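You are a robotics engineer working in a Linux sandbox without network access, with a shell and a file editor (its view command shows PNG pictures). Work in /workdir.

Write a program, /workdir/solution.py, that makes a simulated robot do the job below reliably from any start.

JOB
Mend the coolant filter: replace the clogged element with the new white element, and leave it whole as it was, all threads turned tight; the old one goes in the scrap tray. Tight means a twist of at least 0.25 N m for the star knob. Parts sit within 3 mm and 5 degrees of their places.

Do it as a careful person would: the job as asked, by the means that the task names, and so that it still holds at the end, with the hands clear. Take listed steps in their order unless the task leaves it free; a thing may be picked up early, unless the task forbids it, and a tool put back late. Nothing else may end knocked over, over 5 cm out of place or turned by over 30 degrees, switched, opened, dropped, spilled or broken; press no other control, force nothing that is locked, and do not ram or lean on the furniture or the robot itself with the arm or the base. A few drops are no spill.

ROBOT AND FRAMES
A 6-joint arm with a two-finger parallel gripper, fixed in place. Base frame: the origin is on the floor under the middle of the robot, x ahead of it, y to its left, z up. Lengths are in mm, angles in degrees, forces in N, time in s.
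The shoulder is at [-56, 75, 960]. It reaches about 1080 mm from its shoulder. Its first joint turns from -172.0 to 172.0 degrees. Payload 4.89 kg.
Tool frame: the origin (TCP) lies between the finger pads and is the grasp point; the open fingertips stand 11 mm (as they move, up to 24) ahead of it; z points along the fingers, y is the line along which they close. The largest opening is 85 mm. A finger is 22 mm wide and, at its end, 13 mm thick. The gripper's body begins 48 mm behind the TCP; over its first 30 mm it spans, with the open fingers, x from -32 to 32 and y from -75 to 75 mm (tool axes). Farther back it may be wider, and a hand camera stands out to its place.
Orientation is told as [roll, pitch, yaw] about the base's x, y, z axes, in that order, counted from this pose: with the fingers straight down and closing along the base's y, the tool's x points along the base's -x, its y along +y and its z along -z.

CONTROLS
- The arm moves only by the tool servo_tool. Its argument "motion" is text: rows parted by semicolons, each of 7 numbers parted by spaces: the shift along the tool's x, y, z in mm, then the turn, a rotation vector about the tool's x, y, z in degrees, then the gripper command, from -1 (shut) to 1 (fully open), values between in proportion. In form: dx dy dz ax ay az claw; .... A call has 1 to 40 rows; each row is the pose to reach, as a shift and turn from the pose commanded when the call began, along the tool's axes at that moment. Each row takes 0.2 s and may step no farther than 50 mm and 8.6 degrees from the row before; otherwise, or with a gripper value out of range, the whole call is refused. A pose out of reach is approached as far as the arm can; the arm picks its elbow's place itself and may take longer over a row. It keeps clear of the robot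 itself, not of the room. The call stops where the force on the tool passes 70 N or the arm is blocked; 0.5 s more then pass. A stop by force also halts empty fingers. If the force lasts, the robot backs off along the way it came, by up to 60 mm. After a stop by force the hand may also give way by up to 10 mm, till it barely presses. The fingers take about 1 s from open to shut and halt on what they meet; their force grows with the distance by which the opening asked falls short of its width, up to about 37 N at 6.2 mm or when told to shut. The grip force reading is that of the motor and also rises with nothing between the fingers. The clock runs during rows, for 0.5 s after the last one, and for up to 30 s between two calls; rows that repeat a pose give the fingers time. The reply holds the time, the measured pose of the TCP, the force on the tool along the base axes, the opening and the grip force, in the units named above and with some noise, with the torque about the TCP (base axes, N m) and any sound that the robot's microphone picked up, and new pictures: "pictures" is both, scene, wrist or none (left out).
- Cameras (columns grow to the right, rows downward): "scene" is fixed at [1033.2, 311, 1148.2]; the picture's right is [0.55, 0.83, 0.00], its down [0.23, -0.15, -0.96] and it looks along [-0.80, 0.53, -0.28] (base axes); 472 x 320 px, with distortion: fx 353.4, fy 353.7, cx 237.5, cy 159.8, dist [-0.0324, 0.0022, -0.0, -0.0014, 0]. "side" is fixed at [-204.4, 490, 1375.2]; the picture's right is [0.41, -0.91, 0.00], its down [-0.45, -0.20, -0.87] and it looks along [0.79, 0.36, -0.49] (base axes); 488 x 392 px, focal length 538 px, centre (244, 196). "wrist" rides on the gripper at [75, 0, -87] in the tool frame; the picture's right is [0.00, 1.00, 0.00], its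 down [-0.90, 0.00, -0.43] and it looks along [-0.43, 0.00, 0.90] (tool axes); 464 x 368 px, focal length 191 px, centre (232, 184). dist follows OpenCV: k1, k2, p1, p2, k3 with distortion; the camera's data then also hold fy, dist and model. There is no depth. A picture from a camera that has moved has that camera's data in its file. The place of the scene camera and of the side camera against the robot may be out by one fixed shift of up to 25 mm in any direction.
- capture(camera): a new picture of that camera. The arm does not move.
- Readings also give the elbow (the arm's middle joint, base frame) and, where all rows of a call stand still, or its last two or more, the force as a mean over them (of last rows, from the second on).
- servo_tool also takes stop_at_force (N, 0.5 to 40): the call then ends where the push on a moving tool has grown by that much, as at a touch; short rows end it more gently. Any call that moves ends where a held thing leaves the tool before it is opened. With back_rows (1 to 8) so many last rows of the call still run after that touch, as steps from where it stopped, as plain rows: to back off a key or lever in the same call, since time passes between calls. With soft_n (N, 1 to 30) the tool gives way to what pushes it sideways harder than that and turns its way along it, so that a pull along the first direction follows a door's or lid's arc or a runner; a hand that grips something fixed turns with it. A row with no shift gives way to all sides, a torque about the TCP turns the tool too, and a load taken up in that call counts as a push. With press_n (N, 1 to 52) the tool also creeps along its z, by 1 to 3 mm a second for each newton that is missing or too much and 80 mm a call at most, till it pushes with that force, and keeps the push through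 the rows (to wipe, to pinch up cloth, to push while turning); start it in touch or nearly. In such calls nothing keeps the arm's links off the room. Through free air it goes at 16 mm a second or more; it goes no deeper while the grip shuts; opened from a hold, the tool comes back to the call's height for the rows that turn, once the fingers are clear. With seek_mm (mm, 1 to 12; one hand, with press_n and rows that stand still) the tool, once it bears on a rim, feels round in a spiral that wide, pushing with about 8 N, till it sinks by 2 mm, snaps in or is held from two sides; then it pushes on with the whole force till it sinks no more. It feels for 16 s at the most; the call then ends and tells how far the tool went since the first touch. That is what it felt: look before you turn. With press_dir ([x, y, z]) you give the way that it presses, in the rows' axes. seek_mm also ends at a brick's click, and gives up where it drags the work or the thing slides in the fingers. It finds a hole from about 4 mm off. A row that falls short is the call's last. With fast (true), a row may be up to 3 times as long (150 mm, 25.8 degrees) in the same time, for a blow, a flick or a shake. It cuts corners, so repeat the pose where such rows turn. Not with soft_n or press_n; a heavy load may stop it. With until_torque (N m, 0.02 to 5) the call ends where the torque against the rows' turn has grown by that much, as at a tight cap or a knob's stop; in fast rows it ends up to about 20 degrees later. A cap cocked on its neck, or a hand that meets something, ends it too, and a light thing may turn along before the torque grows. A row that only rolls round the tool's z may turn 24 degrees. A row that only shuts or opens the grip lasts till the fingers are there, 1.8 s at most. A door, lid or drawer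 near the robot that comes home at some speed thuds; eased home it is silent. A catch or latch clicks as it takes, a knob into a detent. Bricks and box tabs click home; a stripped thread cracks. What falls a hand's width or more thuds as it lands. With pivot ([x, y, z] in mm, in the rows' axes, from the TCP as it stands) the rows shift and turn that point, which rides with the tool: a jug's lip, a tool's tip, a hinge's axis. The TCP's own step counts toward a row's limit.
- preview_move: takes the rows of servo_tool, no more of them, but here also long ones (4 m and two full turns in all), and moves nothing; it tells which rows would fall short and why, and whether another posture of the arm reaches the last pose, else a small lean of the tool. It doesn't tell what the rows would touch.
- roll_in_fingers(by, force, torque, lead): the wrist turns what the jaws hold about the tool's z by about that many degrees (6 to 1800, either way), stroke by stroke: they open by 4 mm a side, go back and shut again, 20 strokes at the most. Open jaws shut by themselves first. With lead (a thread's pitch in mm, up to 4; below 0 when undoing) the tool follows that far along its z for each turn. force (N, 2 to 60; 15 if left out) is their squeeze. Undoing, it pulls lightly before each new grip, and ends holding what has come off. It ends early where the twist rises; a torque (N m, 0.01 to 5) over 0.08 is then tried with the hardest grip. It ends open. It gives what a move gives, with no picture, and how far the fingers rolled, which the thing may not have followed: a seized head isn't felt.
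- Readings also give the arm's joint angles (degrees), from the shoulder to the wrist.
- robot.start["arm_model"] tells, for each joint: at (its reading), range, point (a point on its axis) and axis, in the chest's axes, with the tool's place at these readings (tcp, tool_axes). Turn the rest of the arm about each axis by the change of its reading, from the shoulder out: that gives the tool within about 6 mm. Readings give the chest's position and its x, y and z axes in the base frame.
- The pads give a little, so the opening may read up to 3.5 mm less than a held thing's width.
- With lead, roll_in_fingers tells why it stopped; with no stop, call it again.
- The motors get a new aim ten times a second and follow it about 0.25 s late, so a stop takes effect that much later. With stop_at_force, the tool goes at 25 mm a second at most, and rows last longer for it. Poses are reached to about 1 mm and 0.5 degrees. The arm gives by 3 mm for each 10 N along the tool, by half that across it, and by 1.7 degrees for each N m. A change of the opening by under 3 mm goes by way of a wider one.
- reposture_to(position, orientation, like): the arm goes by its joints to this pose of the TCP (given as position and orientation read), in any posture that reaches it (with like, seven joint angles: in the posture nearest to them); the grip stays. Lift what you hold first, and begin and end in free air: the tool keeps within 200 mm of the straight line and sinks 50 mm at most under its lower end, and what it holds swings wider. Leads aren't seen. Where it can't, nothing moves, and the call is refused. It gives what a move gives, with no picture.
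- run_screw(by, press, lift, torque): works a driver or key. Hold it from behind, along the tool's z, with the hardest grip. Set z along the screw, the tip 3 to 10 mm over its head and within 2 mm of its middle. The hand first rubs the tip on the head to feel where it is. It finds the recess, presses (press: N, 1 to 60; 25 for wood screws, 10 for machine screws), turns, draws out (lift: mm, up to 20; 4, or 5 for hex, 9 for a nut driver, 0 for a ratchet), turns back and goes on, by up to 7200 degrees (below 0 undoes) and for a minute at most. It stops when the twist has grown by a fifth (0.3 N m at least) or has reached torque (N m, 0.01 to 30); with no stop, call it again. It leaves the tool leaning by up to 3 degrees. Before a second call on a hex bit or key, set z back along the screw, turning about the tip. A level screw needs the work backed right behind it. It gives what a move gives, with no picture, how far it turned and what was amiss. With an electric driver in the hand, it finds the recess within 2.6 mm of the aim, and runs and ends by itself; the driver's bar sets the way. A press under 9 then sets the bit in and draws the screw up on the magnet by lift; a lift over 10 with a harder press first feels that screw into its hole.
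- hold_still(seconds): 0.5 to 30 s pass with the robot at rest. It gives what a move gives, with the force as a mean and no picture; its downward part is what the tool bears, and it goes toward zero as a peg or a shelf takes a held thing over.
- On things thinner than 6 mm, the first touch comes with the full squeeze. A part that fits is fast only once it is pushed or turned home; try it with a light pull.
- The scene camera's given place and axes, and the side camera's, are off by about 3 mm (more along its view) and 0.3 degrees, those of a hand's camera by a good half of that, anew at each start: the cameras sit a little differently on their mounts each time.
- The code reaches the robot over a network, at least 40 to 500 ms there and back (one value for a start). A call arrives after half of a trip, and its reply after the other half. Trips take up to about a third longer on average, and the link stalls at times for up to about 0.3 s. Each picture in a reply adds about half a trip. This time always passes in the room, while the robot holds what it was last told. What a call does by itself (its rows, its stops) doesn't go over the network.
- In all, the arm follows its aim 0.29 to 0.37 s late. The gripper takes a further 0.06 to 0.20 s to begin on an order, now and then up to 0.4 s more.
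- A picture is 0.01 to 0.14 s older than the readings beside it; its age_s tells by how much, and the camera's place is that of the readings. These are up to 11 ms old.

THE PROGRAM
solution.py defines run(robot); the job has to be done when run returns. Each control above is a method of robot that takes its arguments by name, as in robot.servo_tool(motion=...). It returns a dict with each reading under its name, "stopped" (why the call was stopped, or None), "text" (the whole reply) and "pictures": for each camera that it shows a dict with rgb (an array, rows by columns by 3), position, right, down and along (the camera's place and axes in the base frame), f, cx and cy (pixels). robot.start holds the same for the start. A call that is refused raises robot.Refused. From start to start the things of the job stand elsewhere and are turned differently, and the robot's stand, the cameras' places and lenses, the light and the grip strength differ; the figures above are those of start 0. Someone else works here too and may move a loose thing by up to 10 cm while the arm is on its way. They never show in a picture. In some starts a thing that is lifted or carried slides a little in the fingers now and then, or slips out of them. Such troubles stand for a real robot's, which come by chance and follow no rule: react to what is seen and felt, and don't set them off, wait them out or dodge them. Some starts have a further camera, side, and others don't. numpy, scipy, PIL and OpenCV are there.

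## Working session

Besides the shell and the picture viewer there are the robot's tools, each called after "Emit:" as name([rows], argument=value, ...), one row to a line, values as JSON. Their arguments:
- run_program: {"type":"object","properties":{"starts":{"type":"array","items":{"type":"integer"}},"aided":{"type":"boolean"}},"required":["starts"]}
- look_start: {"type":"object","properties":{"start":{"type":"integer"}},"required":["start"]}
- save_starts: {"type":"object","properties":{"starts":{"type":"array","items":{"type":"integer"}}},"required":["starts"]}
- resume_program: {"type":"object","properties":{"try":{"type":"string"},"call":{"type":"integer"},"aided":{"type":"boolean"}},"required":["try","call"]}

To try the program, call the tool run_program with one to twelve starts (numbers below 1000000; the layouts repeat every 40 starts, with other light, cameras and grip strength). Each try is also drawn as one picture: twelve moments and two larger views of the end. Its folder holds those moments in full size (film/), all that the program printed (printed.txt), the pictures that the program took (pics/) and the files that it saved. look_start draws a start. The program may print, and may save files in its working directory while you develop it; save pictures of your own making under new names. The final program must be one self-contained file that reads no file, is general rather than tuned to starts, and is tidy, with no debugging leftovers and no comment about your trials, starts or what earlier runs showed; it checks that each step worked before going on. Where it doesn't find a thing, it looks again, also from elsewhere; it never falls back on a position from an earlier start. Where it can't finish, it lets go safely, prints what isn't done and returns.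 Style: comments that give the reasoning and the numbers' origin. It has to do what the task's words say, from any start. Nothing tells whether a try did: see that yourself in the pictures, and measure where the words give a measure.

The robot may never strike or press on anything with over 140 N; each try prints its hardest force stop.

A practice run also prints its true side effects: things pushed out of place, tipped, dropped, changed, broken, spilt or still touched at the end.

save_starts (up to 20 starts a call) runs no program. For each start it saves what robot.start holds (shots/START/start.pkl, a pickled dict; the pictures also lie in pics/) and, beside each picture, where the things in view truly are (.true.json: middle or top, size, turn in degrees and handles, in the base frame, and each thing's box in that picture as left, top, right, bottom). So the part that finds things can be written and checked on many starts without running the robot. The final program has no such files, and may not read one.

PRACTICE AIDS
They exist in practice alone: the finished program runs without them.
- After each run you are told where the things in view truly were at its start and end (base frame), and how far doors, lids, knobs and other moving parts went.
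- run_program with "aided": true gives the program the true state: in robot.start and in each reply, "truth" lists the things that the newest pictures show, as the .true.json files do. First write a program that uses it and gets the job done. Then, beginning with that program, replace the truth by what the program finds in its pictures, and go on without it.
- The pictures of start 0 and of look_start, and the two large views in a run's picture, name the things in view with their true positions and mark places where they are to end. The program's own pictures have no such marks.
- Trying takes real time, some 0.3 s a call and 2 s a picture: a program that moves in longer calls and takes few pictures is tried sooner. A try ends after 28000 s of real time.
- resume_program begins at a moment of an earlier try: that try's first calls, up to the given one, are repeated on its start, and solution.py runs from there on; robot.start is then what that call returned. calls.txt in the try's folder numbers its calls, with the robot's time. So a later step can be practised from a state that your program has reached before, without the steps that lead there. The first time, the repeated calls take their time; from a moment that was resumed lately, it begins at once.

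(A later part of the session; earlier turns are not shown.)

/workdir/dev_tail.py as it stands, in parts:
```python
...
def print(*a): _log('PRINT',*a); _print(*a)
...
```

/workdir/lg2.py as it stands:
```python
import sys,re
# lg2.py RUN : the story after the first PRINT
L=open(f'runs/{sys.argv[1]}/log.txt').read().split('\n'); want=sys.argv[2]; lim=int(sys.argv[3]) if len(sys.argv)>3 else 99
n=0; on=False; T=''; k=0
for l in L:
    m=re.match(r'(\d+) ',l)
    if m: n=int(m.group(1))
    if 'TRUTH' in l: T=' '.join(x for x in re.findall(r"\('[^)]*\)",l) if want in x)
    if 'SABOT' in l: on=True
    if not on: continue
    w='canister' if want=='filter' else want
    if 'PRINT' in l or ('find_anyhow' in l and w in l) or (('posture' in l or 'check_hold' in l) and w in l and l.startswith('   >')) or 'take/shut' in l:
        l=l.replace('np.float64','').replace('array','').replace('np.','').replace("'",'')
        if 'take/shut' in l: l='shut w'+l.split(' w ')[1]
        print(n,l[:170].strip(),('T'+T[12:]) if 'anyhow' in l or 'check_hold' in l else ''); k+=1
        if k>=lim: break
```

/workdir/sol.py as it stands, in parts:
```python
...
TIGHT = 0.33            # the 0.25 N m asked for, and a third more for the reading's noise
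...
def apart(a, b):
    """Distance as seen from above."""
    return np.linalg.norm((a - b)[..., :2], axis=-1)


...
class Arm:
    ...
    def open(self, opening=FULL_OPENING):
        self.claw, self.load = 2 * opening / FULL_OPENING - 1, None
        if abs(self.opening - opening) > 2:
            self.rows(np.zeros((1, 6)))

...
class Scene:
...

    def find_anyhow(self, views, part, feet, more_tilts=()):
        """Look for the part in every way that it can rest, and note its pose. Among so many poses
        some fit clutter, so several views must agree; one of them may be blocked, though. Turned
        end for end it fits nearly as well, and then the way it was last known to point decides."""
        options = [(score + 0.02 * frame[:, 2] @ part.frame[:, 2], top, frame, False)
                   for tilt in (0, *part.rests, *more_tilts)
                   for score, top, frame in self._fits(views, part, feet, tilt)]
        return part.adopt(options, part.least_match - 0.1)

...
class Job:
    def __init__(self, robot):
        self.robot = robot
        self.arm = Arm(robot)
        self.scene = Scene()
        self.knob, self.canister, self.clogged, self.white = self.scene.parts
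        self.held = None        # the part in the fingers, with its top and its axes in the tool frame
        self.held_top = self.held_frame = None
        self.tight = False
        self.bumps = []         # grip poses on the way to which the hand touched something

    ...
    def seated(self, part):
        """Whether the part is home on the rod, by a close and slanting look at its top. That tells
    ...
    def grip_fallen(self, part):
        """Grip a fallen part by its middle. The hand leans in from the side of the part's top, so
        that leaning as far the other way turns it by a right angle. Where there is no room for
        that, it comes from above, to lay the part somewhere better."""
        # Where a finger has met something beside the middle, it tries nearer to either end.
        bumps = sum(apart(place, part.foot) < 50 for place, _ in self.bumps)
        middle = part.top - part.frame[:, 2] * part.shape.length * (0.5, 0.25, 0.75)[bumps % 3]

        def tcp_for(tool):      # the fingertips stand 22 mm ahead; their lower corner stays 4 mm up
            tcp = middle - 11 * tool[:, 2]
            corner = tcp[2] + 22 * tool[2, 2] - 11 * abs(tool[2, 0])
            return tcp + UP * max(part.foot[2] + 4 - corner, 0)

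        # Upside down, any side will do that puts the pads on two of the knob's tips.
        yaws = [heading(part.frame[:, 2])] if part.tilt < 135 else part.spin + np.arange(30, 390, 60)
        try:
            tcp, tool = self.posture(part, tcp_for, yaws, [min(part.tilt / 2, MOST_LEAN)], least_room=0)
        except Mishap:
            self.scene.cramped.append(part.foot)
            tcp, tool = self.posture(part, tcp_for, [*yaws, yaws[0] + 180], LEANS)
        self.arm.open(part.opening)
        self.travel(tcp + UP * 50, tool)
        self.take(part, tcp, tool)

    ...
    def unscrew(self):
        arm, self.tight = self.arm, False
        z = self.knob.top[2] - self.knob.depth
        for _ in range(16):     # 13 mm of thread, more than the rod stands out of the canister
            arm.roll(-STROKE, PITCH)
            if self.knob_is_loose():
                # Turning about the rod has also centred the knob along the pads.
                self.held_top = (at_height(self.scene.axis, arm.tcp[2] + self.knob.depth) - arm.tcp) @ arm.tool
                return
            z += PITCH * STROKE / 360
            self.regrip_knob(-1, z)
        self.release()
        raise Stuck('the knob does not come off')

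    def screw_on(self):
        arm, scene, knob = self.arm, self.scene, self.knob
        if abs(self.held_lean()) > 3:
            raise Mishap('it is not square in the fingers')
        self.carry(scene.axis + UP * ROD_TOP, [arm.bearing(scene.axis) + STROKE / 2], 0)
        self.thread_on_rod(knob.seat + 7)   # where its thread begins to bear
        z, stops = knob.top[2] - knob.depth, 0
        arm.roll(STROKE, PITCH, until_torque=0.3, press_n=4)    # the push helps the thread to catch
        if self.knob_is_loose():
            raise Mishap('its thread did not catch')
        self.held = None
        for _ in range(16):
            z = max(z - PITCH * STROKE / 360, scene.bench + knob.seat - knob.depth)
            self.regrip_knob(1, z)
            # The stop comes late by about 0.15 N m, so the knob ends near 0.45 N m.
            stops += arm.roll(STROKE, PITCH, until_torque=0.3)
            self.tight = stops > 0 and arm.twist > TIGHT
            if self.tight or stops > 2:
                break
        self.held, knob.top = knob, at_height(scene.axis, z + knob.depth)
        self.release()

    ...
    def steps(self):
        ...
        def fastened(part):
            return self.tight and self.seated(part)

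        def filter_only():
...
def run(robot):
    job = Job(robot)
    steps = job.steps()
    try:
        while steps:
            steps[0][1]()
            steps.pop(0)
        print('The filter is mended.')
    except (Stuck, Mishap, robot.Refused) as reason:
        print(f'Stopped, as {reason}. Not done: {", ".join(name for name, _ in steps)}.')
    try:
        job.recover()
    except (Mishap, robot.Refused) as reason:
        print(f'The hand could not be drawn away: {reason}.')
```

Emit:
run_program(starts=[81,86,91,93,94,95,97,98], aided=true)

```text
start 81: the program ran to its end; ended at 1042 s after 344 calls; force stops 0; side effects: none; picture: runs/027_start81/film.png
truly, at the start (base frame, mm): white element middle [366.0, 851.0, 776.0], turned -62.0 degrees; filter canister middle [380.0, 695.0, 827.0], turned 0.0 degrees; star knob middle [380.0, 695.0, 887.0], turned 0.0 degrees; filter scrap tray top [550.0, 705.0, 744.0], turned 0.0 degrees
truly, at the end (base frame, mm): white element middle [379.0, 694.0, 822.0], turned -70.0 degrees; filter canister middle [380.0, 695.0, 827.0], turned 4.0 degrees; star knob middle [380.0, 695.0, 887.0], turned -88.0 degrees; clogged element middle [546.0, 705.0, 780.0], turned -10.0 degrees; filter scrap tray top [551.0, 705.0, 744.0], turned 0.0 degrees; scrap tray middle [551.0, 705.0, 755.0], turned 0.0 degrees; yellow-ringed collet middle [465.0, 895.0, 760.0], turned -2.0 degrees
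SABOTAGE white element [465. 595. 740.]
The white element: it slipped out of the fingers; looking again.
The white element: the fingers shut to 0 mm, not 40 mm; looking again.
The white element: the fingers shut to 0 mm, not 40 mm; looking again.
The canister: it slipped out of the fingers; looking again.
The filter is mended.

start 86: the program ran to its end; ended at 988 s after 322 calls; force stops 0; side effects: none; picture: runs/027_start86/film.png
truly, at the start (base frame, mm): white element middle [303.0, 737.0, 776.0], turned 32.0 degrees; filter canister middle [380.0, 645.0, 827.0], turned 0.0 degrees; star knob middle [380.0, 645.0, 887.0], turned 0.0 degrees; filter scrap tray top [550.0, 655.0, 744.0], turned 0.0 degrees
truly, at the end (base frame, mm): white element middle [380.0, 644.0, 822.0], turned 23.0 degrees; filter canister middle [185.0, 716.0, 787.0], turned 5.0 degrees; star knob middle [250.0, 616.0, 753.0], turned -137.0 degrees; clogged element middle [547.0, 655.0, 780.0], turned -15.0 degrees; filter scrap tray top [550.0, 655.0, 744.0], turned 0.0 degrees; red-ringed collet middle [225.0, 785.0, 760.0], turned -2.0 degrees; black tube plug middle [109.0, 791.0, 747.0], turned 0.0 degrees; black air tube middle [90.0, 657.0, 743.0]; black tube plug middle [71.0, 791.0, 747.0], turned 0.0 degrees; green tube plug middle [37.0, 791.0, 747.0], turned 0.0 degrees; green air tube middle [18.0, 662.0, 743.0]; green tube plug middle [-1.0, 791.0, 747.0], turned 0.0 degrees; filter leaflet middle [345.0, 1003.0, 873.0], turned 8.0 degrees; yellow-ringed collet middle [465.0, 845.0, 760.0], turned -2.0 degrees; scrap tray middle [550.0, 655.0, 755.0], turned 0.0 degrees
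SABOTAGE canister [315. 770. 739.]
The canister: it slipped out of the fingers; looking again.
The canister: it is no longer where it was; looking again.
The canister: the fingers shut to 62 mm, not 56 mm; looking again.
The canister: the fingers shut to 63 mm, not 56 mm; looking again.
The canister: the fingers shut to 63 mm, not 56 mm; looking again.
The canister: the fingers shut to 63 mm, not 56 mm; looking again.
The canister: the open hand touched something; looking again.
Stopped, as 10 attempts with the canister failed. Not done: fit the canister, tighten the knob, check that the clogged element is still in the tray.

start 91: the program ran to its end; ended at 805 s after 295 calls; force stops 0; side effects: none; picture: runs/027_start91/film.png
truly, at the start (base frame, mm): white element middle [212.0, 622.0, 776.0], turned -172.0 degrees; filter canister middle [380.0, 645.0, 827.0], turned 0.0 degrees; star knob middle [380.0, 645.0, 887.0], turned 0.0 degrees; filter scrap tray top [550.0, 655.0, 744.0], turned 0.0 degrees
truly, at the end (base frame, mm): white element middle [381.0, 646.0, 822.0], turned -169.0 degrees; filter canister middle [380.0, 645.0, 827.0], turned -1.0 degrees; star knob middle [380.0, 645.0, 887.0], turned -151.0 degrees; clogged element middle [557.0, 649.0, 780.0], turned 54.0 degrees; filter scrap tray top [550.0, 655.0, 744.0], turned 0.0 degrees; scrap tray middle [550.0, 655.0, 755.0], turned 0.0 degrees; yellow-ringed collet middle [465.0, 845.0, 760.0], turned -2.0 degrees
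SABOTAGE clogged element [305. 550. 740.]
The clogged element: it slipped out of the fingers; looking again.
Looking for the clogged element: no pose gives that view.
Looking for the clogged element: no pose gives that view.
The filter is mended.

start 93: the program ran to its end; ended at 646 s after 265 calls; force stops 0; side effects: none; picture: runs/027_start93/film.png
truly, at the start (base frame, mm): white element middle [387.0, 609.0, 776.0], turned -45.0 degrees; filter canister middle [380.0, 695.0, 827.0], turned 0.0 degrees; star knob middle [380.0, 695.0, 887.0], turned 0.0 degrees; filter scrap tray top [550.0, 705.0, 744.0], turned 0.0 degrees
truly, at the end (base frame, mm): white element middle [381.0, 694.0, 822.0], turned -44.0 degrees; filter canister middle [380.0, 695.0, 827.0], turned 0.0 degrees; star knob middle [380.0, 695.0, 887.0], turned -151.0 degrees; clogged element middle [546.0, 708.0, 780.0], turned -10.0 degrees; filter scrap tray top [550.0, 705.0, 744.0], turned 0.0 degrees; scrap tray middle [550.0, 705.0, 755.0], turned 0.0 degrees; yellow-ringed collet middle [465.0, 895.0, 760.0], turned -2.0 degrees
SABOTAGE white element [180. 615. 739.]
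The white element: it slipped out of the fingers; looking again.
The filter is mended.

start 94: the program ran to its end; ended at 633 s after 263 calls; force stops 0; side effects: none; picture: runs/027_start94/film.png
truly, at the start (base frame, mm): white element middle [264.0, 664.0, 776.0], turned -141.0 degrees; filter canister middle [380.0, 645.0, 827.0], turned 0.0 degrees; star knob middle [380.0, 645.0, 887.0], turned 0.0 degrees; filter scrap tray top [550.0, 655.0, 744.0], turned 0.0 degrees
truly, at the end (base frame, mm): white element middle [380.0, 646.0, 822.0], turned -134.0 degrees; filter canister middle [379.0, 644.0, 827.0], turned 0.0 degrees; star knob middle [380.0, 645.0, 887.0], turned -32.0 degrees; clogged element middle [549.0, 657.0, 780.0], turned -10.0 degrees; filter scrap tray top [550.0, 655.0, 744.0], turned 0.0 degrees; scrap tray middle [550.0, 655.0, 755.0], turned 0.0 degrees; yellow-ringed collet middle [465.0, 845.0, 760.0], turned -2.0 degrees
SABOTAGE star knob [225. 670. 739.]
The star knob: it slipped out of the fingers; looking again.
The filter is mended.

start 95: the program ran to its end; ended at 338 s after 131 calls; force stops 0; side effects: canister on the floor; picture: runs/027_start95/film.png
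truly, at the start (base frame, mm): white element middle [237.0, 610.0, 776.0], turned 63.0 degrees; filter canister middle [430.0, 645.0, 827.0], turned 0.0 degrees; star knob middle [430.0, 645.0, 887.0], turned 0.0 degrees; filter scrap tray top [600.0, 655.0, 744.0], turned 0.0 degrees
truly, at the end (base frame, mm): white element middle [237.0, 610.0, 776.0], turned 63.0 degrees; filter canister middle [384.0, -638.0, 28.0], turned 91.0 degrees; star knob middle [310.0, 714.0, 753.0], turned -79.0 degrees; clogged element middle [430.0, 644.0, 822.0], turned 0.0 degrees; filter scrap tray top [600.0, 655.0, 744.0], turned 0.0 degrees; red-ringed collet middle [275.0, 785.0, 760.0], turned -2.0 degrees; black air tube middle [140.0, 657.0, 743.0]; black tube plug middle [159.0, 791.0, 747.0], turned 0.0 degrees; black tube plug middle [121.0, 791.0, 747.0], turned 0.0 degrees; green air tube middle [68.0, 662.0, 743.0]; green tube plug middle [87.0, 791.0, 747.0], turned 0.0 degrees; green tube plug middle [49.0, 791.0, 747.0], turned 0.0 degrees
The canister: it slipped out of the fingers; looking again.
The canister: it slipped out of the fingers; looking again.
SABOTAGE canister [345. 550. 739.]
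The canister: it slipped out of the fingers; looking again.
Stopped, as the canister was not found. Not done: take off the canister, scrap the clogged element, fit the white element, fit the canister, tighten the knob, check that the clogged element is still in the tray.

start 97: the program ran to its end; ended at 791 s after 333 calls; force stops 0; side effects: none; picture: runs/027_start97/film.png
truly, at the start (base frame, mm): white element middle [387.0, 802.0, 776.0], turned -142.0 degrees; filter canister middle [380.0, 645.0, 827.0], turned 0.0 degrees; star knob middle [380.0, 645.0, 887.0], turned 0.0 degrees; filter scrap tray top [550.0, 655.0, 744.0], turned 0.0 degrees; black air tube middle [90.0, 657.0, 743.0]; green air tube middle [18.0, 662.0, 743.0]
truly, at the end (base frame, mm): white element middle [379.0, 644.0, 822.0], turned -131.0 degrees; filter canister middle [380.0, 644.0, 827.0], turned 0.0 degrees; star knob middle [380.0, 645.0, 887.0], turned -149.0 degrees; clogged element middle [552.0, 658.0, 780.0], turned 122.0 degrees; filter scrap tray top [550.0, 655.0, 744.0], turned 0.0 degrees; scrap tray middle [550.0, 655.0, 755.0], turned 0.0 degrees; yellow-ringed collet middle [465.0, 845.0, 760.0], turned -2.0 degrees
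SABOTAGE clogged element [465. 545. 739.]
The clogged element: it slipped out of the fingers; looking again.
Looking for the clogged element: no pose gives that view.
Looking for the clogged element: no pose gives that view.
The canister: it is no longer where it was; looking again.
The filter is mended.

start 98: the program ran to its end; ended at 904 s after 335 calls; force stops 0; side effects: none; picture: runs/027_start98/film.png
truly, at the start (base frame, mm): white element middle [480.0, 597.0, 776.0], turned -110.0 degrees; filter canister middle [530.0, 695.0, 827.0], turned 0.0 degrees; star knob middle [530.0, 695.0, 887.0], turned 0.0 degrees; filter scrap tray top [700.0, 705.0, 744.0], turned 0.0 degrees
truly, at the end (base frame, mm): white element middle [530.0, 695.0, 822.0], turned -109.0 degrees; filter canister middle [530.0, 694.0, 827.0], turned 2.0 degrees; star knob middle [530.0, 695.0, 887.0], turned 143.0 degrees; clogged element middle [698.0, 707.0, 780.0], turned -8.0 degrees; filter scrap tray top [701.0, 705.0, 744.0], turned 0.0 degrees; scrap tray middle [701.0, 705.0, 755.0], turned 0.0 degrees; yellow-ringed collet middle [615.0, 895.0, 760.0], turned -2.0 degrees; red-ringed collet middle [375.0, 835.0, 760.0], turned -2.0 degrees
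SABOTAGE star knob [400. 615. 740.]
The star knob: it slipped out of the fingers; looking again.
The star knob: something is in its way; looking again.
Setting the star knob aside: something is in its way.
The filter is mended.
```

```bash
cd /workdir && python lg2.py 027_start86 filter 42 | cut -c1-185 | sed 's/cpu [0-9.]* //; s/foot, ([^)]*), //'; echo; python lg2.py 027_start81 white 26 | cut -c1-185| sed 's/cpu [0-9.]* //; s/foot, ([^)]*), //'
```

```text
152 PRINT SABOTAGE canister [315. 770. 739.] 
153 PRINT The canister: it slipped out of the fingers; looking again. 
156 > posture (canister, -15, 0, room, (14.4)) 
160 PRINT The canister: it is no longer where it was; looking again. 
170 > find_anyhow (canister, True_, 289, ([351.5, 738.4, 739.3]), tilt, 180, -45, spin, 107, [0.33, 0.54, 0.4]) T [352.0, 739.0, 787.0], 180)
170 > posture (canister, 69, 0, room, (-4.9)) 
175 shut w62.5 
175 PRINT The canister: the fingers shut to 62 mm, not 56 mm; looking again. 
186 > find_anyhow (canister, True_, 289, ([352.2, 738.6, 739.3]), tilt, 180, -135, spin, 73, [0.32, 0.55, 0.41]) T
186 > posture (canister, -25, 0, room, (3.0)) 
191 shut w62.8 
191 PRINT The canister: the fingers shut to 63 mm, not 56 mm; looking again. 
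202 > find_anyhow (canister, True_, 289, ([352.5, 738.7, 739.3]), tilt, 180, -176, spin, 107, [0.32, 0.58, 0.4]) T [353.0, 739.0, 787.0], 180)
202 > posture (canister, 9, 0, room, (-1.9)) 
207 shut w62.6 
207 PRINT The canister: the fingers shut to 63 mm, not 56 mm; looking again. 
218 > find_anyhow (canister, True_, 289, ([352.2, 738.7, 739.3]), tilt, 180, -165, spin, 73, [0.32, 0.56, 0.43]) T
218 > posture (canister, -25, 0, room, (3.0)) 
223 shut w62.6 
223 PRINT The canister: the fingers shut to 63 mm, not 56 mm; looking again. 
234 > find_anyhow (canister, True_, 289, ([351.8, 738.1, 739.3]), tilt, 180, -145, spin, 107, [0.32, 0.56, 0.42]) T [353.0, 739.0, 787.0], 180)
234 > posture (canister, 9, 0, room, (-1.9)) 
239 shut w60.3 
241 > check_hold (canister, ([ 1. ,  0. , 60.6]), (179.8), ([ 353.,  740., 1003.])) T [353.0, 741.0, 1051.0], 180)
241 > posture (canister, 90, 0, room, (21.2)) 
243 > check_hold (canister, ([ 1. ,  0. , 60.6]), (179.8), ([ 179.6,  719.2, 1008.6])) T [179.0, 719.0, 1056.0], 180)
246 > check_hold (canister, ([ 1. ,  0. , 60.6]), (179.8), ([179.6, 719.4, 739.8])) T [179.0, 719.0, 787.0], 180)
258 > find_anyhow (canister, True_, 289, ([177.8, 718.8, 739.3]), tilt, 180, -125, spin, -21, [0.43, 0.54, 0.26]) T [179.0, 719.0, 787.0], 180)
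258 > posture (canister, 108, 45, room, (21.0)) 
263 shut w55.9 
265 > check_hold (canister, ([-33.3,   0. ,  44.7]), (-135.2), ([ 176.5,  718.7, 1007.4])) T [178.0, 719.0, 1055.0], 180)
265 > posture (canister, 91, -45, room, (0.3)) 
267 > check_hold (canister, ([-33.3,   0. ,  44.7]), (-135.2), ([ 134.2,  576. , 1007.8])) T [181.0, 566.0, 1007.0], 90)
270 > check_hold (canister, ([-33.3,   0. ,  44.7]), (-135.2), ([134.1, 574.3, 769.8])) T [181.0, 564.0, 769.0], 90)
280 > find_anyhow (canister, True_, 1589, ([176.6, 544.3, 767.1]), tilt, 90, 78, spin, -13, [0.41, 0.35, 0.16]) T [182.0, 565.0, 767.0], 90)
287 > find_anyhow (canister, True_, 289, ([179. , 550.7, 766.9]), tilt, 92, 79, spin, -11, [0.09, 0.34, 0.26]) T [182.0, 565.0, 767.0], 90)
287 > posture (canister, 2, 45, room, (1.2)) 
291 PRINT The canister: the open hand touched something; looking again. 
299 > find_anyhow (canister, True_, 2794, ([135. , 573.9, 767. ]), tilt, 90, 167, spin, 77, [0.24, 0.29, 0.28]) T [182.0, 565.0, 767.0], 90)
306 > find_anyhow (canister, True_, 289, ([135.5, 574.5, 767. ]), tilt, 90, 168, spin, 78, [0.36, 0.36, 0.18]) T [182.0, 565.0, 767.0], 90)
306 > posture (canister, 90, 45, room, (9.2)) 
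311 shut w54.1 

131 PRINT SABOTAGE white element [465. 595. 740.] 
132 PRINT The white element: it slipped out of the fingers; looking again. 
140 > find_anyhow (white element, True_, 2109, ([500.7, 555.2, 759.5]), tilt, 90, -50, spin, 39, [0.39, 0.31, 0.49]) T [477.0, 584.0, 760.0], 90)
147 > find_anyhow (white element, True_, 289, ([455.1, 611.6, 759.5]), tilt, 90, 129, spin, 39, [0.53, 0.37, 0.34]) T [477.0, 584.0, 760.0], 90)
147 > posture (white element, 75, 0, room, (7.0)) 
153 shut w39.6 
155 > check_hold (white element, ([-36.7,   0. ,  11.3]), (-90.2), ([456.3, 613.1, 986.8])) T [479.0, 586.0, 987.0], 90)
155 > posture (white element, 70, 0, room, (17.0)) 
157 > check_hold (white element, ([-36.7,   0. ,  11.3]), (-90.2), ([154.7, 628.5, 985. ])) T [185.0, 610.0, 985.0], 90)
160 > check_hold (white element, ([-36.7,   0. ,  11.3]), (-90.2), ([154.6, 628.8, 759.6])) T [185.0, 610.0, 760.0], 90)
177 > find_anyhow (white element, True_, 289, ([ 45.3, 646.3, 777.5]), tilt, 75, 173, spin, 74, [0.26, 0.35, 0.08]) T [182.0, 606.0, 760.0], 90)
177 > posture (white element, 85, -8, room, (9.0)) 
182 shut w0.0 
182 PRINT The white element: the fingers shut to 0 mm, not 40 mm; looking again. 
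193 > find_anyhow (white element, True_, 289, ([ 45.5, 643.8, 777.5]), tilt, 75, 172, spin, 77, [0.27, 0.33, 0.08]) T [182.0, 606.0, 760.0], 90)
193 > posture (white element, 83, 38, room, (1.0)) 
198 shut w0.0 
198 PRINT The white element: the fingers shut to 0 mm, not 40 mm; looking again. 
207 > find_anyhow (white element, True_, 2760, ([152.4, 625.8, 759.5]), tilt, 90, 147, spin, 57, [0.38, 0.42, 0.43]) T [182.0, 606.0, 760.0], 90)
214 > find_anyhow (white element, True_, 289, ([152.1, 625. , 759.6]), tilt, 90, 149, spin, 59, [0.52, 0.38, 0.35]) T [182.0, 606.0, 760.0], 90)
214 > posture (white element, 69, 45, room, (1.8)) 
219 shut w38.7 
221 > check_hold (white element, ([-25.6,  -0. , -14.3]), (-45.1), ([151.5, 624.8, 985. ])) T [182.0, 606.0, 985.0], 90)
221 > posture (white element, -91, -45, room, (13.2)) 
224 > check_hold (white element, ([-25.6,  -0. , -14.3]), (-45.1), ([312.2, 809.8, 985.5])) T [313.0, 809.0, 950.0], 178)
227 > check_hold (white element, ([-25.6,  -0. , -14.3]), (-45.1), ([311.6, 810.3, 812. ])) T [313.0, 810.0, 777.0], 178)
```

```bash
cd /workdir && python lg2.py 027_start98 star 30 | cut -c1-185 | sed 's/cpu [0-9.]* //; s/foot, ([^)]*), //'
```

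```text
173 PRINT SABOTAGE star knob [400. 615. 740.] 
174 PRINT The star knob: it slipped out of the fingers; looking again. 
184 > find_anyhow (star knob, True_, 289, ([509.5, 559.8, 739.6]), tilt, 180, -16, spin, 144, [0.64, 0.53, 0.6]) T [510.0, 560.0, 753.0], 180)
184 > posture (star knob, 123, 0, room, (-13.0)) 
190 shut w42.4 
192 > check_hold (star knob, ([-0.4, -0. , 26.7]), (-179.9), ([508.7, 559.8, 938.9])) T [509.0, 560.0, 952.0], 180)
192 > posture (star knob, 90, 0, room, (15.3)) 
194 > check_hold (star knob, ([-0.4, -0. , 26.7]), (-179.9), ([400.2, 686.3, 939.4])) T [401.0, 686.0, 953.0], 180)
197 > check_hold (star knob, ([-0.4, -0. , 26.7]), (-179.9), ([399.3, 685. , 739.8])) T [400.0, 685.0, 753.0], 180)
209 > find_anyhow (star knob, True_, 289, ([399.5, 684.9, 739.6]), tilt, 180, 136, spin, -176, [0.62, 0.56, 0.6]) T [400.0, 685.0, 753.0], 180)
209 > posture (star knob, 150, 45, room, (15.9)) 
214 shut w42.3 
216 > check_hold (star knob, ([-14.1,  -0. ,  25.2]), (-135.1), ([399.6, 683. , 939.9])) T [400.0, 683.0, 954.0], 180)
216 > posture (star knob, 112, -45, room, (-1.9)) 
218 > check_hold (star knob, ([-14.1,  -0. ,  25.2]), (-135.1), ([348.7, 611.4, 939.7])) T [362.0, 610.0, 940.0], 90)
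221 > check_hold (star knob, ([-14.1,  -0. ,  25.2]), (-135.1), ([347.9, 610.8, 759.9])) T [362.0, 609.0, 760.0], 90)
231 > find_anyhow (star knob, True_, 997, ([253.9, 748.9, 759.9]), tilt, 90, 180, spin, -32, [0.46, 0.13, 0.36]) T [362.0, 608.0, 759.0], 90)
238 > find_anyhow (star knob, False_, 289, ([253.9, 748.9, 759.9]), tilt, 90, 180, spin, -32, None) T [362.0, 608.0, 759.0], 90)
240 > find_anyhow (star knob, True_, 2640, ([347.3, 609.7, 758.2]), tilt, 90, 174, spin, 84, [0.23, 0.43, 0.33]) T [362.0, 608.0, 759.0], 90)
247 > find_anyhow (star knob, True_, 289, ([348.4, 609.2, 758.6]), tilt, 90, 175, spin, 84, [0.28, 0.35, 0.39]) T [362.0, 608.0, 759.0], 90)
247 > posture (star knob, 110, 45, room, (1.5)) 
252 shut w42.6 
254 > check_hold (star knob, ([-4.5,  0. ,  7.9]), (-44.9), ([349.4, 609.2, 938.9])) T [363.0, 608.0, 939.0], 90)
254 > posture (star knob, -15, -45, room, (17.0)) 
257 > check_hold (star knob, ([-4.5,  0. ,  7.9]), (-44.9), ([399.1, 689.7, 939.5])) T [399.0, 689.0, 926.0], 0)
260 > check_hold (star knob, ([-10.9,   0. ,   1.6]), (-44.9), ([400.1, 689. , 775.5])) T [400.0, 689.0, 753.0], 0)
260 PRINT The star knob: something is in its way; looking again. 
263 > check_hold (star knob, ([-4.2, -0. ,  8.3]), (-44.9), ([396.4, 685. , 930. ])) T [396.0, 685.0, 917.0], 0)
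265 > check_hold (star knob, ([-4.2, -0. ,  8.3]), (-44.9), ([396.7, 684.9, 939.8])) T [396.0, 685.0, 927.0], 0)
265 > posture (star knob, -121, -45, room, (26.0)) 
```

```bash
cd /workdir && python - <<'E'
s=open('sol.py').read()
def rep(old,new):
    global s
    assert s.count(old)==1,(s.count(old),old); s=s.replace(old,new)
rep("""        # Where a finger has met something beside the middle, it tries nearer to either end.
        bumps = sum(apart(place, part.foot) < 50 for place, _ in self.bumps)
        middle = part.top - part.frame[:, 2] * part.shape.length * (0.5, 0.25, 0.75)[bumps % 3]
""","""        # Where a finger has met something beside the middle, it tries nearer to either end. Of a
        # part that stands on its head it takes only 30 mm, as more would reach the knuckles.
        bumps, length = sum(apart(place, part.foot) < 50 for place, _ in self.bumps), part.shape.length
        along = max(length * (0.5, 0.25, 0.75)[bumps % 3], -part.frame[2, 2] * length - 30)
        middle = part.top - part.frame[:, 2] * along
""")
rep("""    def find_anyhow(self, views, part, feet, more_tilts=()):
""","""    def find_anyhow(self, views, part, feet, unlikely=()):
""")
rep("""        end for end it fits nearly as well, and then the way it was last known to point decides.\"\"\"
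        options = [(score + 0.02 * frame[:, 2] @ part.frame[:, 2], top, frame, False)
                   for tilt in (0, *part.rests, *more_tilts)
""","""        end for end it fits nearly as well, and then the way it was last known to point decides.
        At the unlikely tilts it must fit better.\"\"\"
        options = [(score + 0.02 * frame[:, 2] @ part.frame[:, 2] - 0.05 * (tilt in unlikely), top, frame, False)
                   for tilt in (0, *part.rests, *unlikely)
""")
rep("""            self.tight = stops > 0 and arm.twist > TIGHT
            if self.tight or stops > 2:
""","""            self.twist = arm.twist if stops else 0.
            if self.twist > TIGHT or stops > 2:
""")
rep("""        self.tight = False
""","""        self.twist = 0.         # that the knob has been tightened with
""")
rep("""        arm, self.tight = self.arm, False
""","""        arm, self.twist = self.arm, 0.
""")
rep("""            return self.tight and self.seated(part)
""","""            return self.twist > TIGHT and self.seated(part)
""")
rep("""        print('The filter is mended.')
""","""        print(f'The filter is mended; the knob was tightened with {job.twist:.2f} N m.')
""")
open('sol.py','w').write(s)
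E
awk 'length>120{print FILENAME": "FNR}' sol.py; grep -n "tight\b" sol.py; python -c "import sol"; python -m pyflakes sol.py 2>/dev/null; cat sol.py dev_tail.py > solution.py
```

```text
(no output)
```

Emit:
run_program(starts=[2,5,9,13,16,19,23,27,30,34,36,39], aided=true)

```text
start 2: the program ran to its end; ended at 475 s after 218 calls; force stops 0; side effects: none; picture: runs/028_start2/film.png
truly, at the start (base frame, mm): white element middle [258.0, 619.0, 776.0], turned -84.0 degrees; filter canister middle [430.0, 645.0, 827.0], turned 0.0 degrees; star knob middle [430.0, 645.0, 887.0], turned 0.0 degrees; filter scrap tray top [600.0, 655.0, 744.0], turned 0.0 degrees
truly, at the end (base frame, mm): white element middle [430.0, 646.0, 822.0], turned 113.0 degrees; filter canister middle [430.0, 646.0, 827.0], turned 0.0 degrees; star knob middle [430.0, 645.0, 887.0], turned -154.0 degrees; clogged element middle [593.0, 656.0, 780.0], turned -10.0 degrees; filter scrap tray top [600.0, 655.0, 744.0], turned 0.0 degrees; scrap tray middle [600.0, 655.0, 755.0], turned 0.0 degrees; yellow-ringed collet middle [515.0, 845.0, 760.0], turned -2.0 degrees
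The filter is mended; the knob was tightened with 0.37 N m.

start 5: the program ran to its end; ended at 453 s after 220 calls; force stops 0; side effects: none; picture: runs/028_start5/film.png
truly, at the start (base frame, mm): white element middle [652.0, 137.0, 776.0], turned 2.0 degrees; filter canister middle [725.0, 188.0, 827.0], turned -45.0 degrees; star knob middle [725.0, 188.0, 887.0], turned -45.0 degrees; filter scrap tray top [852.0, 74.0, 744.0], turned -45.0 degrees; green air tube middle [481.0, 455.0, 743.0]; green tube plug middle [559.0, 560.0, 747.0], turned -45.0 degrees; black air tube middle [528.0, 401.0, 743.0]; green tube plug middle [585.0, 533.0, 747.0], turned -45.0 degrees; black tube plug middle [609.0, 509.0, 747.0], turned -45.0 degrees; black tube plug middle [636.0, 482.0, 747.0], turned -45.0 degrees
truly, at the end (base frame, mm): white element middle [725.0, 188.0, 822.0], turned 2.0 degrees; filter canister middle [726.0, 187.0, 827.0], turned -44.0 degrees; star knob middle [725.0, 188.0, 887.0], turned 161.0 degrees; clogged element middle [849.0, 74.0, 780.0], turned -55.0 degrees; filter scrap tray top [852.0, 74.0, 744.0], turned -45.0 degrees; scrap tray middle [852.0, 74.0, 755.0], turned -45.0 degrees; yellow-ringed collet middle [926.0, 269.0, 760.0], turned -47.0 degrees
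The white element: it is no longer where it was; looking again.
The filter is mended; the knob was tightened with 0.41 N m.

start 9: the program ran to its end; ended at 527 s after 216 calls; force stops 0; side effects: none; picture: runs/028_start9/film.png
truly, at the start (base frame, mm): white element middle [445.0, 814.0, 776.0], turned -105.0 degrees; filter canister middle [430.0, 645.0, 827.0], turned 0.0 degrees; star knob middle [430.0, 645.0, 887.0], turned 0.0 degrees; filter scrap tray top [600.0, 655.0, 744.0], turned 0.0 degrees
truly, at the end (base frame, mm): white element middle [431.0, 646.0, 822.0], turned -94.0 degrees; filter canister middle [429.0, 645.0, 827.0], turned 0.0 degrees; star knob middle [430.0, 645.0, 887.0], turned -153.0 degrees; clogged element middle [593.0, 658.0, 780.0], turned -9.0 degrees; filter scrap tray top [600.0, 655.0, 744.0], turned 0.0 degrees; scrap tray middle [600.0, 655.0, 755.0], turned 0.0 degrees; yellow-ringed collet middle [515.0, 845.0, 760.0], turned -2.0 degrees
The filter is mended; the knob was tightened with 0.43 N m.

start 13: the program ran to its end; ended at 440 s after 215 calls; force stops 0; side effects: none; picture: runs/028_start13/film.png
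truly, at the start (base frame, mm): white element middle [387.0, 609.0, 776.0], turned -45.0 degrees; filter canister middle [380.0, 695.0, 827.0], turned 0.0 degrees; star knob middle [380.0, 695.0, 887.0], turned 0.0 degrees; filter scrap tray top [550.0, 705.0, 744.0], turned 0.0 degrees
truly, at the end (base frame, mm): white element middle [381.0, 695.0, 822.0], turned -42.0 degrees; filter canister middle [381.0, 696.0, 827.0], turned 1.0 degrees; star knob middle [380.0, 695.0, 887.0], turned -149.0 degrees; clogged element middle [547.0, 707.0, 780.0], turned -10.0 degrees; filter scrap tray top [550.0, 705.0, 744.0], turned 0.0 degrees; scrap tray middle [550.0, 705.0, 755.0], turned 0.0 degrees; yellow-ringed collet middle [465.0, 895.0, 760.0], turned -2.0 degrees
The filter is mended; the knob was tightened with 0.39 N m.

start 16: the program ran to its end; ended at 514 s after 213 calls; force stops 0; side effects: none; picture: runs/028_start16/film.png
truly, at the start (base frame, mm): white element middle [845.0, 71.0, 776.0], turned 102.0 degrees; filter canister middle [866.0, 187.0, 827.0], turned -45.0 degrees; star knob middle [866.0, 187.0, 887.0], turned -45.0 degrees; filter scrap tray top [993.0, 74.0, 744.0], turned -45.0 degrees; green air tube middle [622.0, 455.0, 743.0]; black air tube middle [669.0, 401.0, 743.0]
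truly, at the end (base frame, mm): white element middle [867.0, 187.0, 822.0], turned 111.0 degrees; filter canister middle [867.0, 187.0, 827.0], turned -45.0 degrees; star knob middle [866.0, 187.0, 887.0], turned 160.0 degrees; clogged element middle [997.0, 75.0, 780.0], turned -54.0 degrees; filter scrap tray top [994.0, 74.0, 744.0], turned -45.0 degrees; scrap tray middle [994.0, 74.0, 755.0], turned -45.0 degrees; yellow-ringed collet middle [1068.0, 269.0, 760.0], turned -47.0 degrees
The filter is mended; the knob was tightened with 0.41 N m.

start 19: the program ran to its end; ended at 461 s after 218 calls; force stops 0; side effects: none; picture: runs/028_start19/film.png
truly, at the start (base frame, mm): white element middle [279.0, 815.0, 776.0], turned 124.0 degrees; filter canister middle [430.0, 745.0, 827.0], turned 0.0 degrees; star knob middle [430.0, 745.0, 887.0], turned 0.0 degrees; filter scrap tray top [600.0, 755.0, 744.0], turned 0.0 degrees; brass valve middle [784.0, 25.0, 872.0], turned -130.0 degrees
truly, at the end (base frame, mm): white element middle [431.0, 745.0, 822.0], turned 128.0 degrees; filter canister middle [431.0, 745.0, 827.0], turned -11.0 degrees; star knob middle [430.0, 745.0, 887.0], turned -90.0 degrees; clogged element middle [597.0, 757.0, 780.0], turned -10.0 degrees; filter scrap tray top [600.0, 755.0, 744.0], turned 0.0 degrees; scrap tray middle [600.0, 755.0, 755.0], turned 0.0 degrees; yellow-ringed collet middle [515.0, 945.0, 760.0], turned -2.0 degrees
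The filter is mended; the knob was tightened with 0.41 N m.

start 23: the program ran to its end; ended at 507 s after 215 calls; force stops 0; side effects: none; picture: runs/028_start23/film.png
truly, at the start (base frame, mm): white element middle [713.0, -596.0, 776.0], turned -75.0 degrees; filter canister middle [645.0, -530.0, 827.0], turned -90.0 degrees; star knob middle [645.0, -530.0, 887.0], turned -90.0 degrees; filter scrap tray top [655.0, -700.0, 744.0], turned -90.0 degrees; black air tube middle [657.0, -240.0, 743.0]
truly, at the end (base frame, mm): white element middle [646.0, -531.0, 822.0], turned -46.0 degrees; filter canister middle [645.0, -530.0, 827.0], turned -88.0 degrees; star knob middle [645.0, -530.0, 887.0], turned 104.0 degrees; clogged element middle [657.0, -697.0, 780.0], turned -96.0 degrees; filter scrap tray top [655.0, -700.0, 744.0], turned -90.0 degrees; scrap tray middle [655.0, -700.0, 755.0], turned -90.0 degrees; yellow-ringed collet middle [845.0, -615.0, 760.0], turned -92.0 degrees; red-ringed collet middle [785.0, -375.0, 760.0], turned -92.0 degrees
The filter is mended; the knob was tightened with 0.41 N m.

start 27: the program ran to its end; ended at 457 s after 214 calls; force stops 0; side effects: none; picture: runs/028_start27/film.png
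truly, at the start (base frame, mm): white element middle [420.0, 638.0, 776.0], turned -115.0 degrees; filter canister middle [430.0, 745.0, 827.0], turned 0.0 degrees; star knob middle [430.0, 745.0, 887.0], turned 0.0 degrees; filter scrap tray top [600.0, 755.0, 744.0], turned 0.0 degrees
truly, at the end (base frame, mm): white element middle [431.0, 746.0, 822.0], turned -97.0 degrees; filter canister middle [431.0, 745.0, 827.0], turned -8.0 degrees; star knob middle [430.0, 745.0, 887.0], turned -151.0 degrees; clogged element middle [599.0, 757.0, 780.0], turned -9.0 degrees; filter scrap tray top [600.0, 755.0, 744.0], turned 0.0 degrees; scrap tray middle [600.0, 755.0, 755.0], turned 0.0 degrees; yellow-ringed collet middle [515.0, 945.0, 760.0], turned -2.0 degrees
The filter is mended; the knob was tightened with 0.46 N m.

start 30: the program ran to its end; ended at 449 s after 217 calls; force stops 0; side effects: none; picture: runs/028_start30/film.png
truly, at the start (base frame, mm): white element middle [614.0, 382.0, 776.0], turned -122.0 degrees; filter canister middle [760.0, 223.0, 827.0], turned -45.0 degrees; star knob middle [760.0, 223.0, 887.0], turned -45.0 degrees; filter scrap tray top [887.0, 110.0, 744.0], turned -45.0 degrees
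truly, at the end (base frame, mm): white element middle [759.0, 222.0, 822.0], turned -123.0 degrees; filter canister middle [760.0, 222.0, 827.0], turned -44.0 degrees; star knob middle [760.0, 223.0, 887.0], turned 164.0 degrees; clogged element middle [892.0, 114.0, 780.0], turned -55.0 degrees; filter scrap tray top [888.0, 109.0, 744.0], turned -45.0 degrees; scrap tray middle [888.0, 109.0, 755.0], turned -45.0 degrees; yellow-ringed collet middle [962.0, 304.0, 760.0], turned -47.0 degrees
The filter is mended; the knob was tightened with 0.40 N m.

start 34: the program ran to its end; ended at 447 s after 214 calls; force stops 0; side effects: none; picture: runs/028_start34/film.png
truly, at the start (base frame, mm): white element middle [868.0, 391.0, 776.0], turned 75.0 degrees; filter canister middle [831.0, 294.0, 827.0], turned -45.0 degrees; star knob middle [831.0, 294.0, 887.0], turned -45.0 degrees; filter scrap tray top [958.0, 180.0, 744.0], turned -45.0 degrees
truly, at the end (base frame, mm): white element middle [831.0, 294.0, 822.0], turned 85.0 degrees; filter canister middle [830.0, 294.0, 827.0], turned -46.0 degrees; star knob middle [831.0, 294.0, 887.0], turned 167.0 degrees; clogged element middle [962.0, 183.0, 780.0], turned -55.0 degrees; filter scrap tray top [958.0, 180.0, 744.0], turned -45.0 degrees; scrap tray middle [958.0, 180.0, 755.0], turned -45.0 degrees; yellow-ringed collet middle [1032.0, 375.0, 760.0], turned -47.0 degrees
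The filter is mended; the knob was tightened with 0.41 N m.

start 36: the program ran to its end; ended at 474 s after 217 calls; force stops 0; side effects: none; picture: runs/028_start36/film.png
truly, at the start (base frame, mm): white element middle [196.0, 624.0, 776.0], turned -77.0 degrees; filter canister middle [380.0, 645.0, 827.0], turned 0.0 degrees; star knob middle [380.0, 645.0, 887.0], turned 0.0 degrees; filter scrap tray top [550.0, 655.0, 744.0], turned 0.0 degrees
truly, at the end (base frame, mm): white element middle [381.0, 646.0, 822.0], turned -75.0 degrees; filter canister middle [381.0, 644.0, 827.0], turned 0.0 degrees; star knob middle [380.0, 645.0, 887.0], turned -151.0 degrees; clogged element middle [546.0, 653.0, 780.0], turned -11.0 degrees; filter scrap tray top [550.0, 655.0, 744.0], turned 0.0 degrees; scrap tray middle [550.0, 655.0, 755.0], turned 0.0 degrees; yellow-ringed collet middle [465.0, 845.0, 760.0], turned -2.0 degrees
The filter is mended; the knob was tightened with 0.39 N m.

start 39: the program ran to its end; ended at 422 s after 214 calls; force stops 0; side effects: none; picture: runs/028_start39/film.png
truly, at the start (base frame, mm): white element middle [555.0, -542.0, 776.0], turned -37.0 degrees; filter canister middle [645.0, -530.0, 827.0], turned -90.0 degrees; star knob middle [645.0, -530.0, 887.0], turned -90.0 degrees; filter scrap tray top [655.0, -700.0, 744.0], turned -90.0 degrees; black air tube middle [657.0, -240.0, 743.0]; green air tube middle [662.0, -168.0, 743.0]
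truly, at the end (base frame, mm): white element middle [645.0, -531.0, 822.0], turned -31.0 degrees; filter canister middle [646.0, -530.0, 827.0], turned -89.0 degrees; star knob middle [645.0, -530.0, 887.0], turned 105.0 degrees; clogged element middle [656.0, -697.0, 780.0], turned -95.0 degrees; filter scrap tray top [655.0, -700.0, 744.0], turned -90.0 degrees; scrap tray middle [655.0, -700.0, 755.0], turned -90.0 degrees; yellow-ringed collet middle [845.0, -615.0, 760.0], turned -92.0 degrees; red-ringed collet middle [785.0, -375.0, 760.0], turned -92.0 degrees
The filter is mended; the knob was tightened with 0.38 N m.
```

```bash
cd /workdir && cp sol.py solution.py && wc -l solution.py && grep -nE "open\(|pickle|truth|import |print\(" solution.py | grep -v "arm.open\|def open" ; grep -niE "trial|\bstart [0-9]|earlier|runs?\b|debug|TODO" solution.py; diff sol_v3.py sol.py | grep -c '^[<>]'; ls runs | sed 's/.*start//' | sort -n | uniq | tail -3
```

```text
1201 solution.py
8:from contextlib import suppress
9:from dataclasses import dataclass, field
11:import cv2
12:import numpy as np
13:from scipy.optimize import minimize
14:from scipy.spatial.transform import Rotation
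761:                    print(f'Looking for the filter: {mishap}.')
840:                print(f'Looking for the {part.name}: {mishap}.')
1122:            print(f'Setting the {part.name} aside: {mishap}.')
1151:                print(f'The {part.name}: {mishap}; looking again.')
1195:        print(f'The filter is mended; the knob was tightened with {job.twist:.2f} N m.')
1197:        print(f'Stopped, as {reason}. Not done: {", ".join(name for name, _ in steps)}.')
1201:        print(f'The hand could not be drawn away: {reason}.')
206:        """How well each pose's outline lies on edges that run its way: about 0.5 for the real
1188:def run(robot):
118
96
97
98
```

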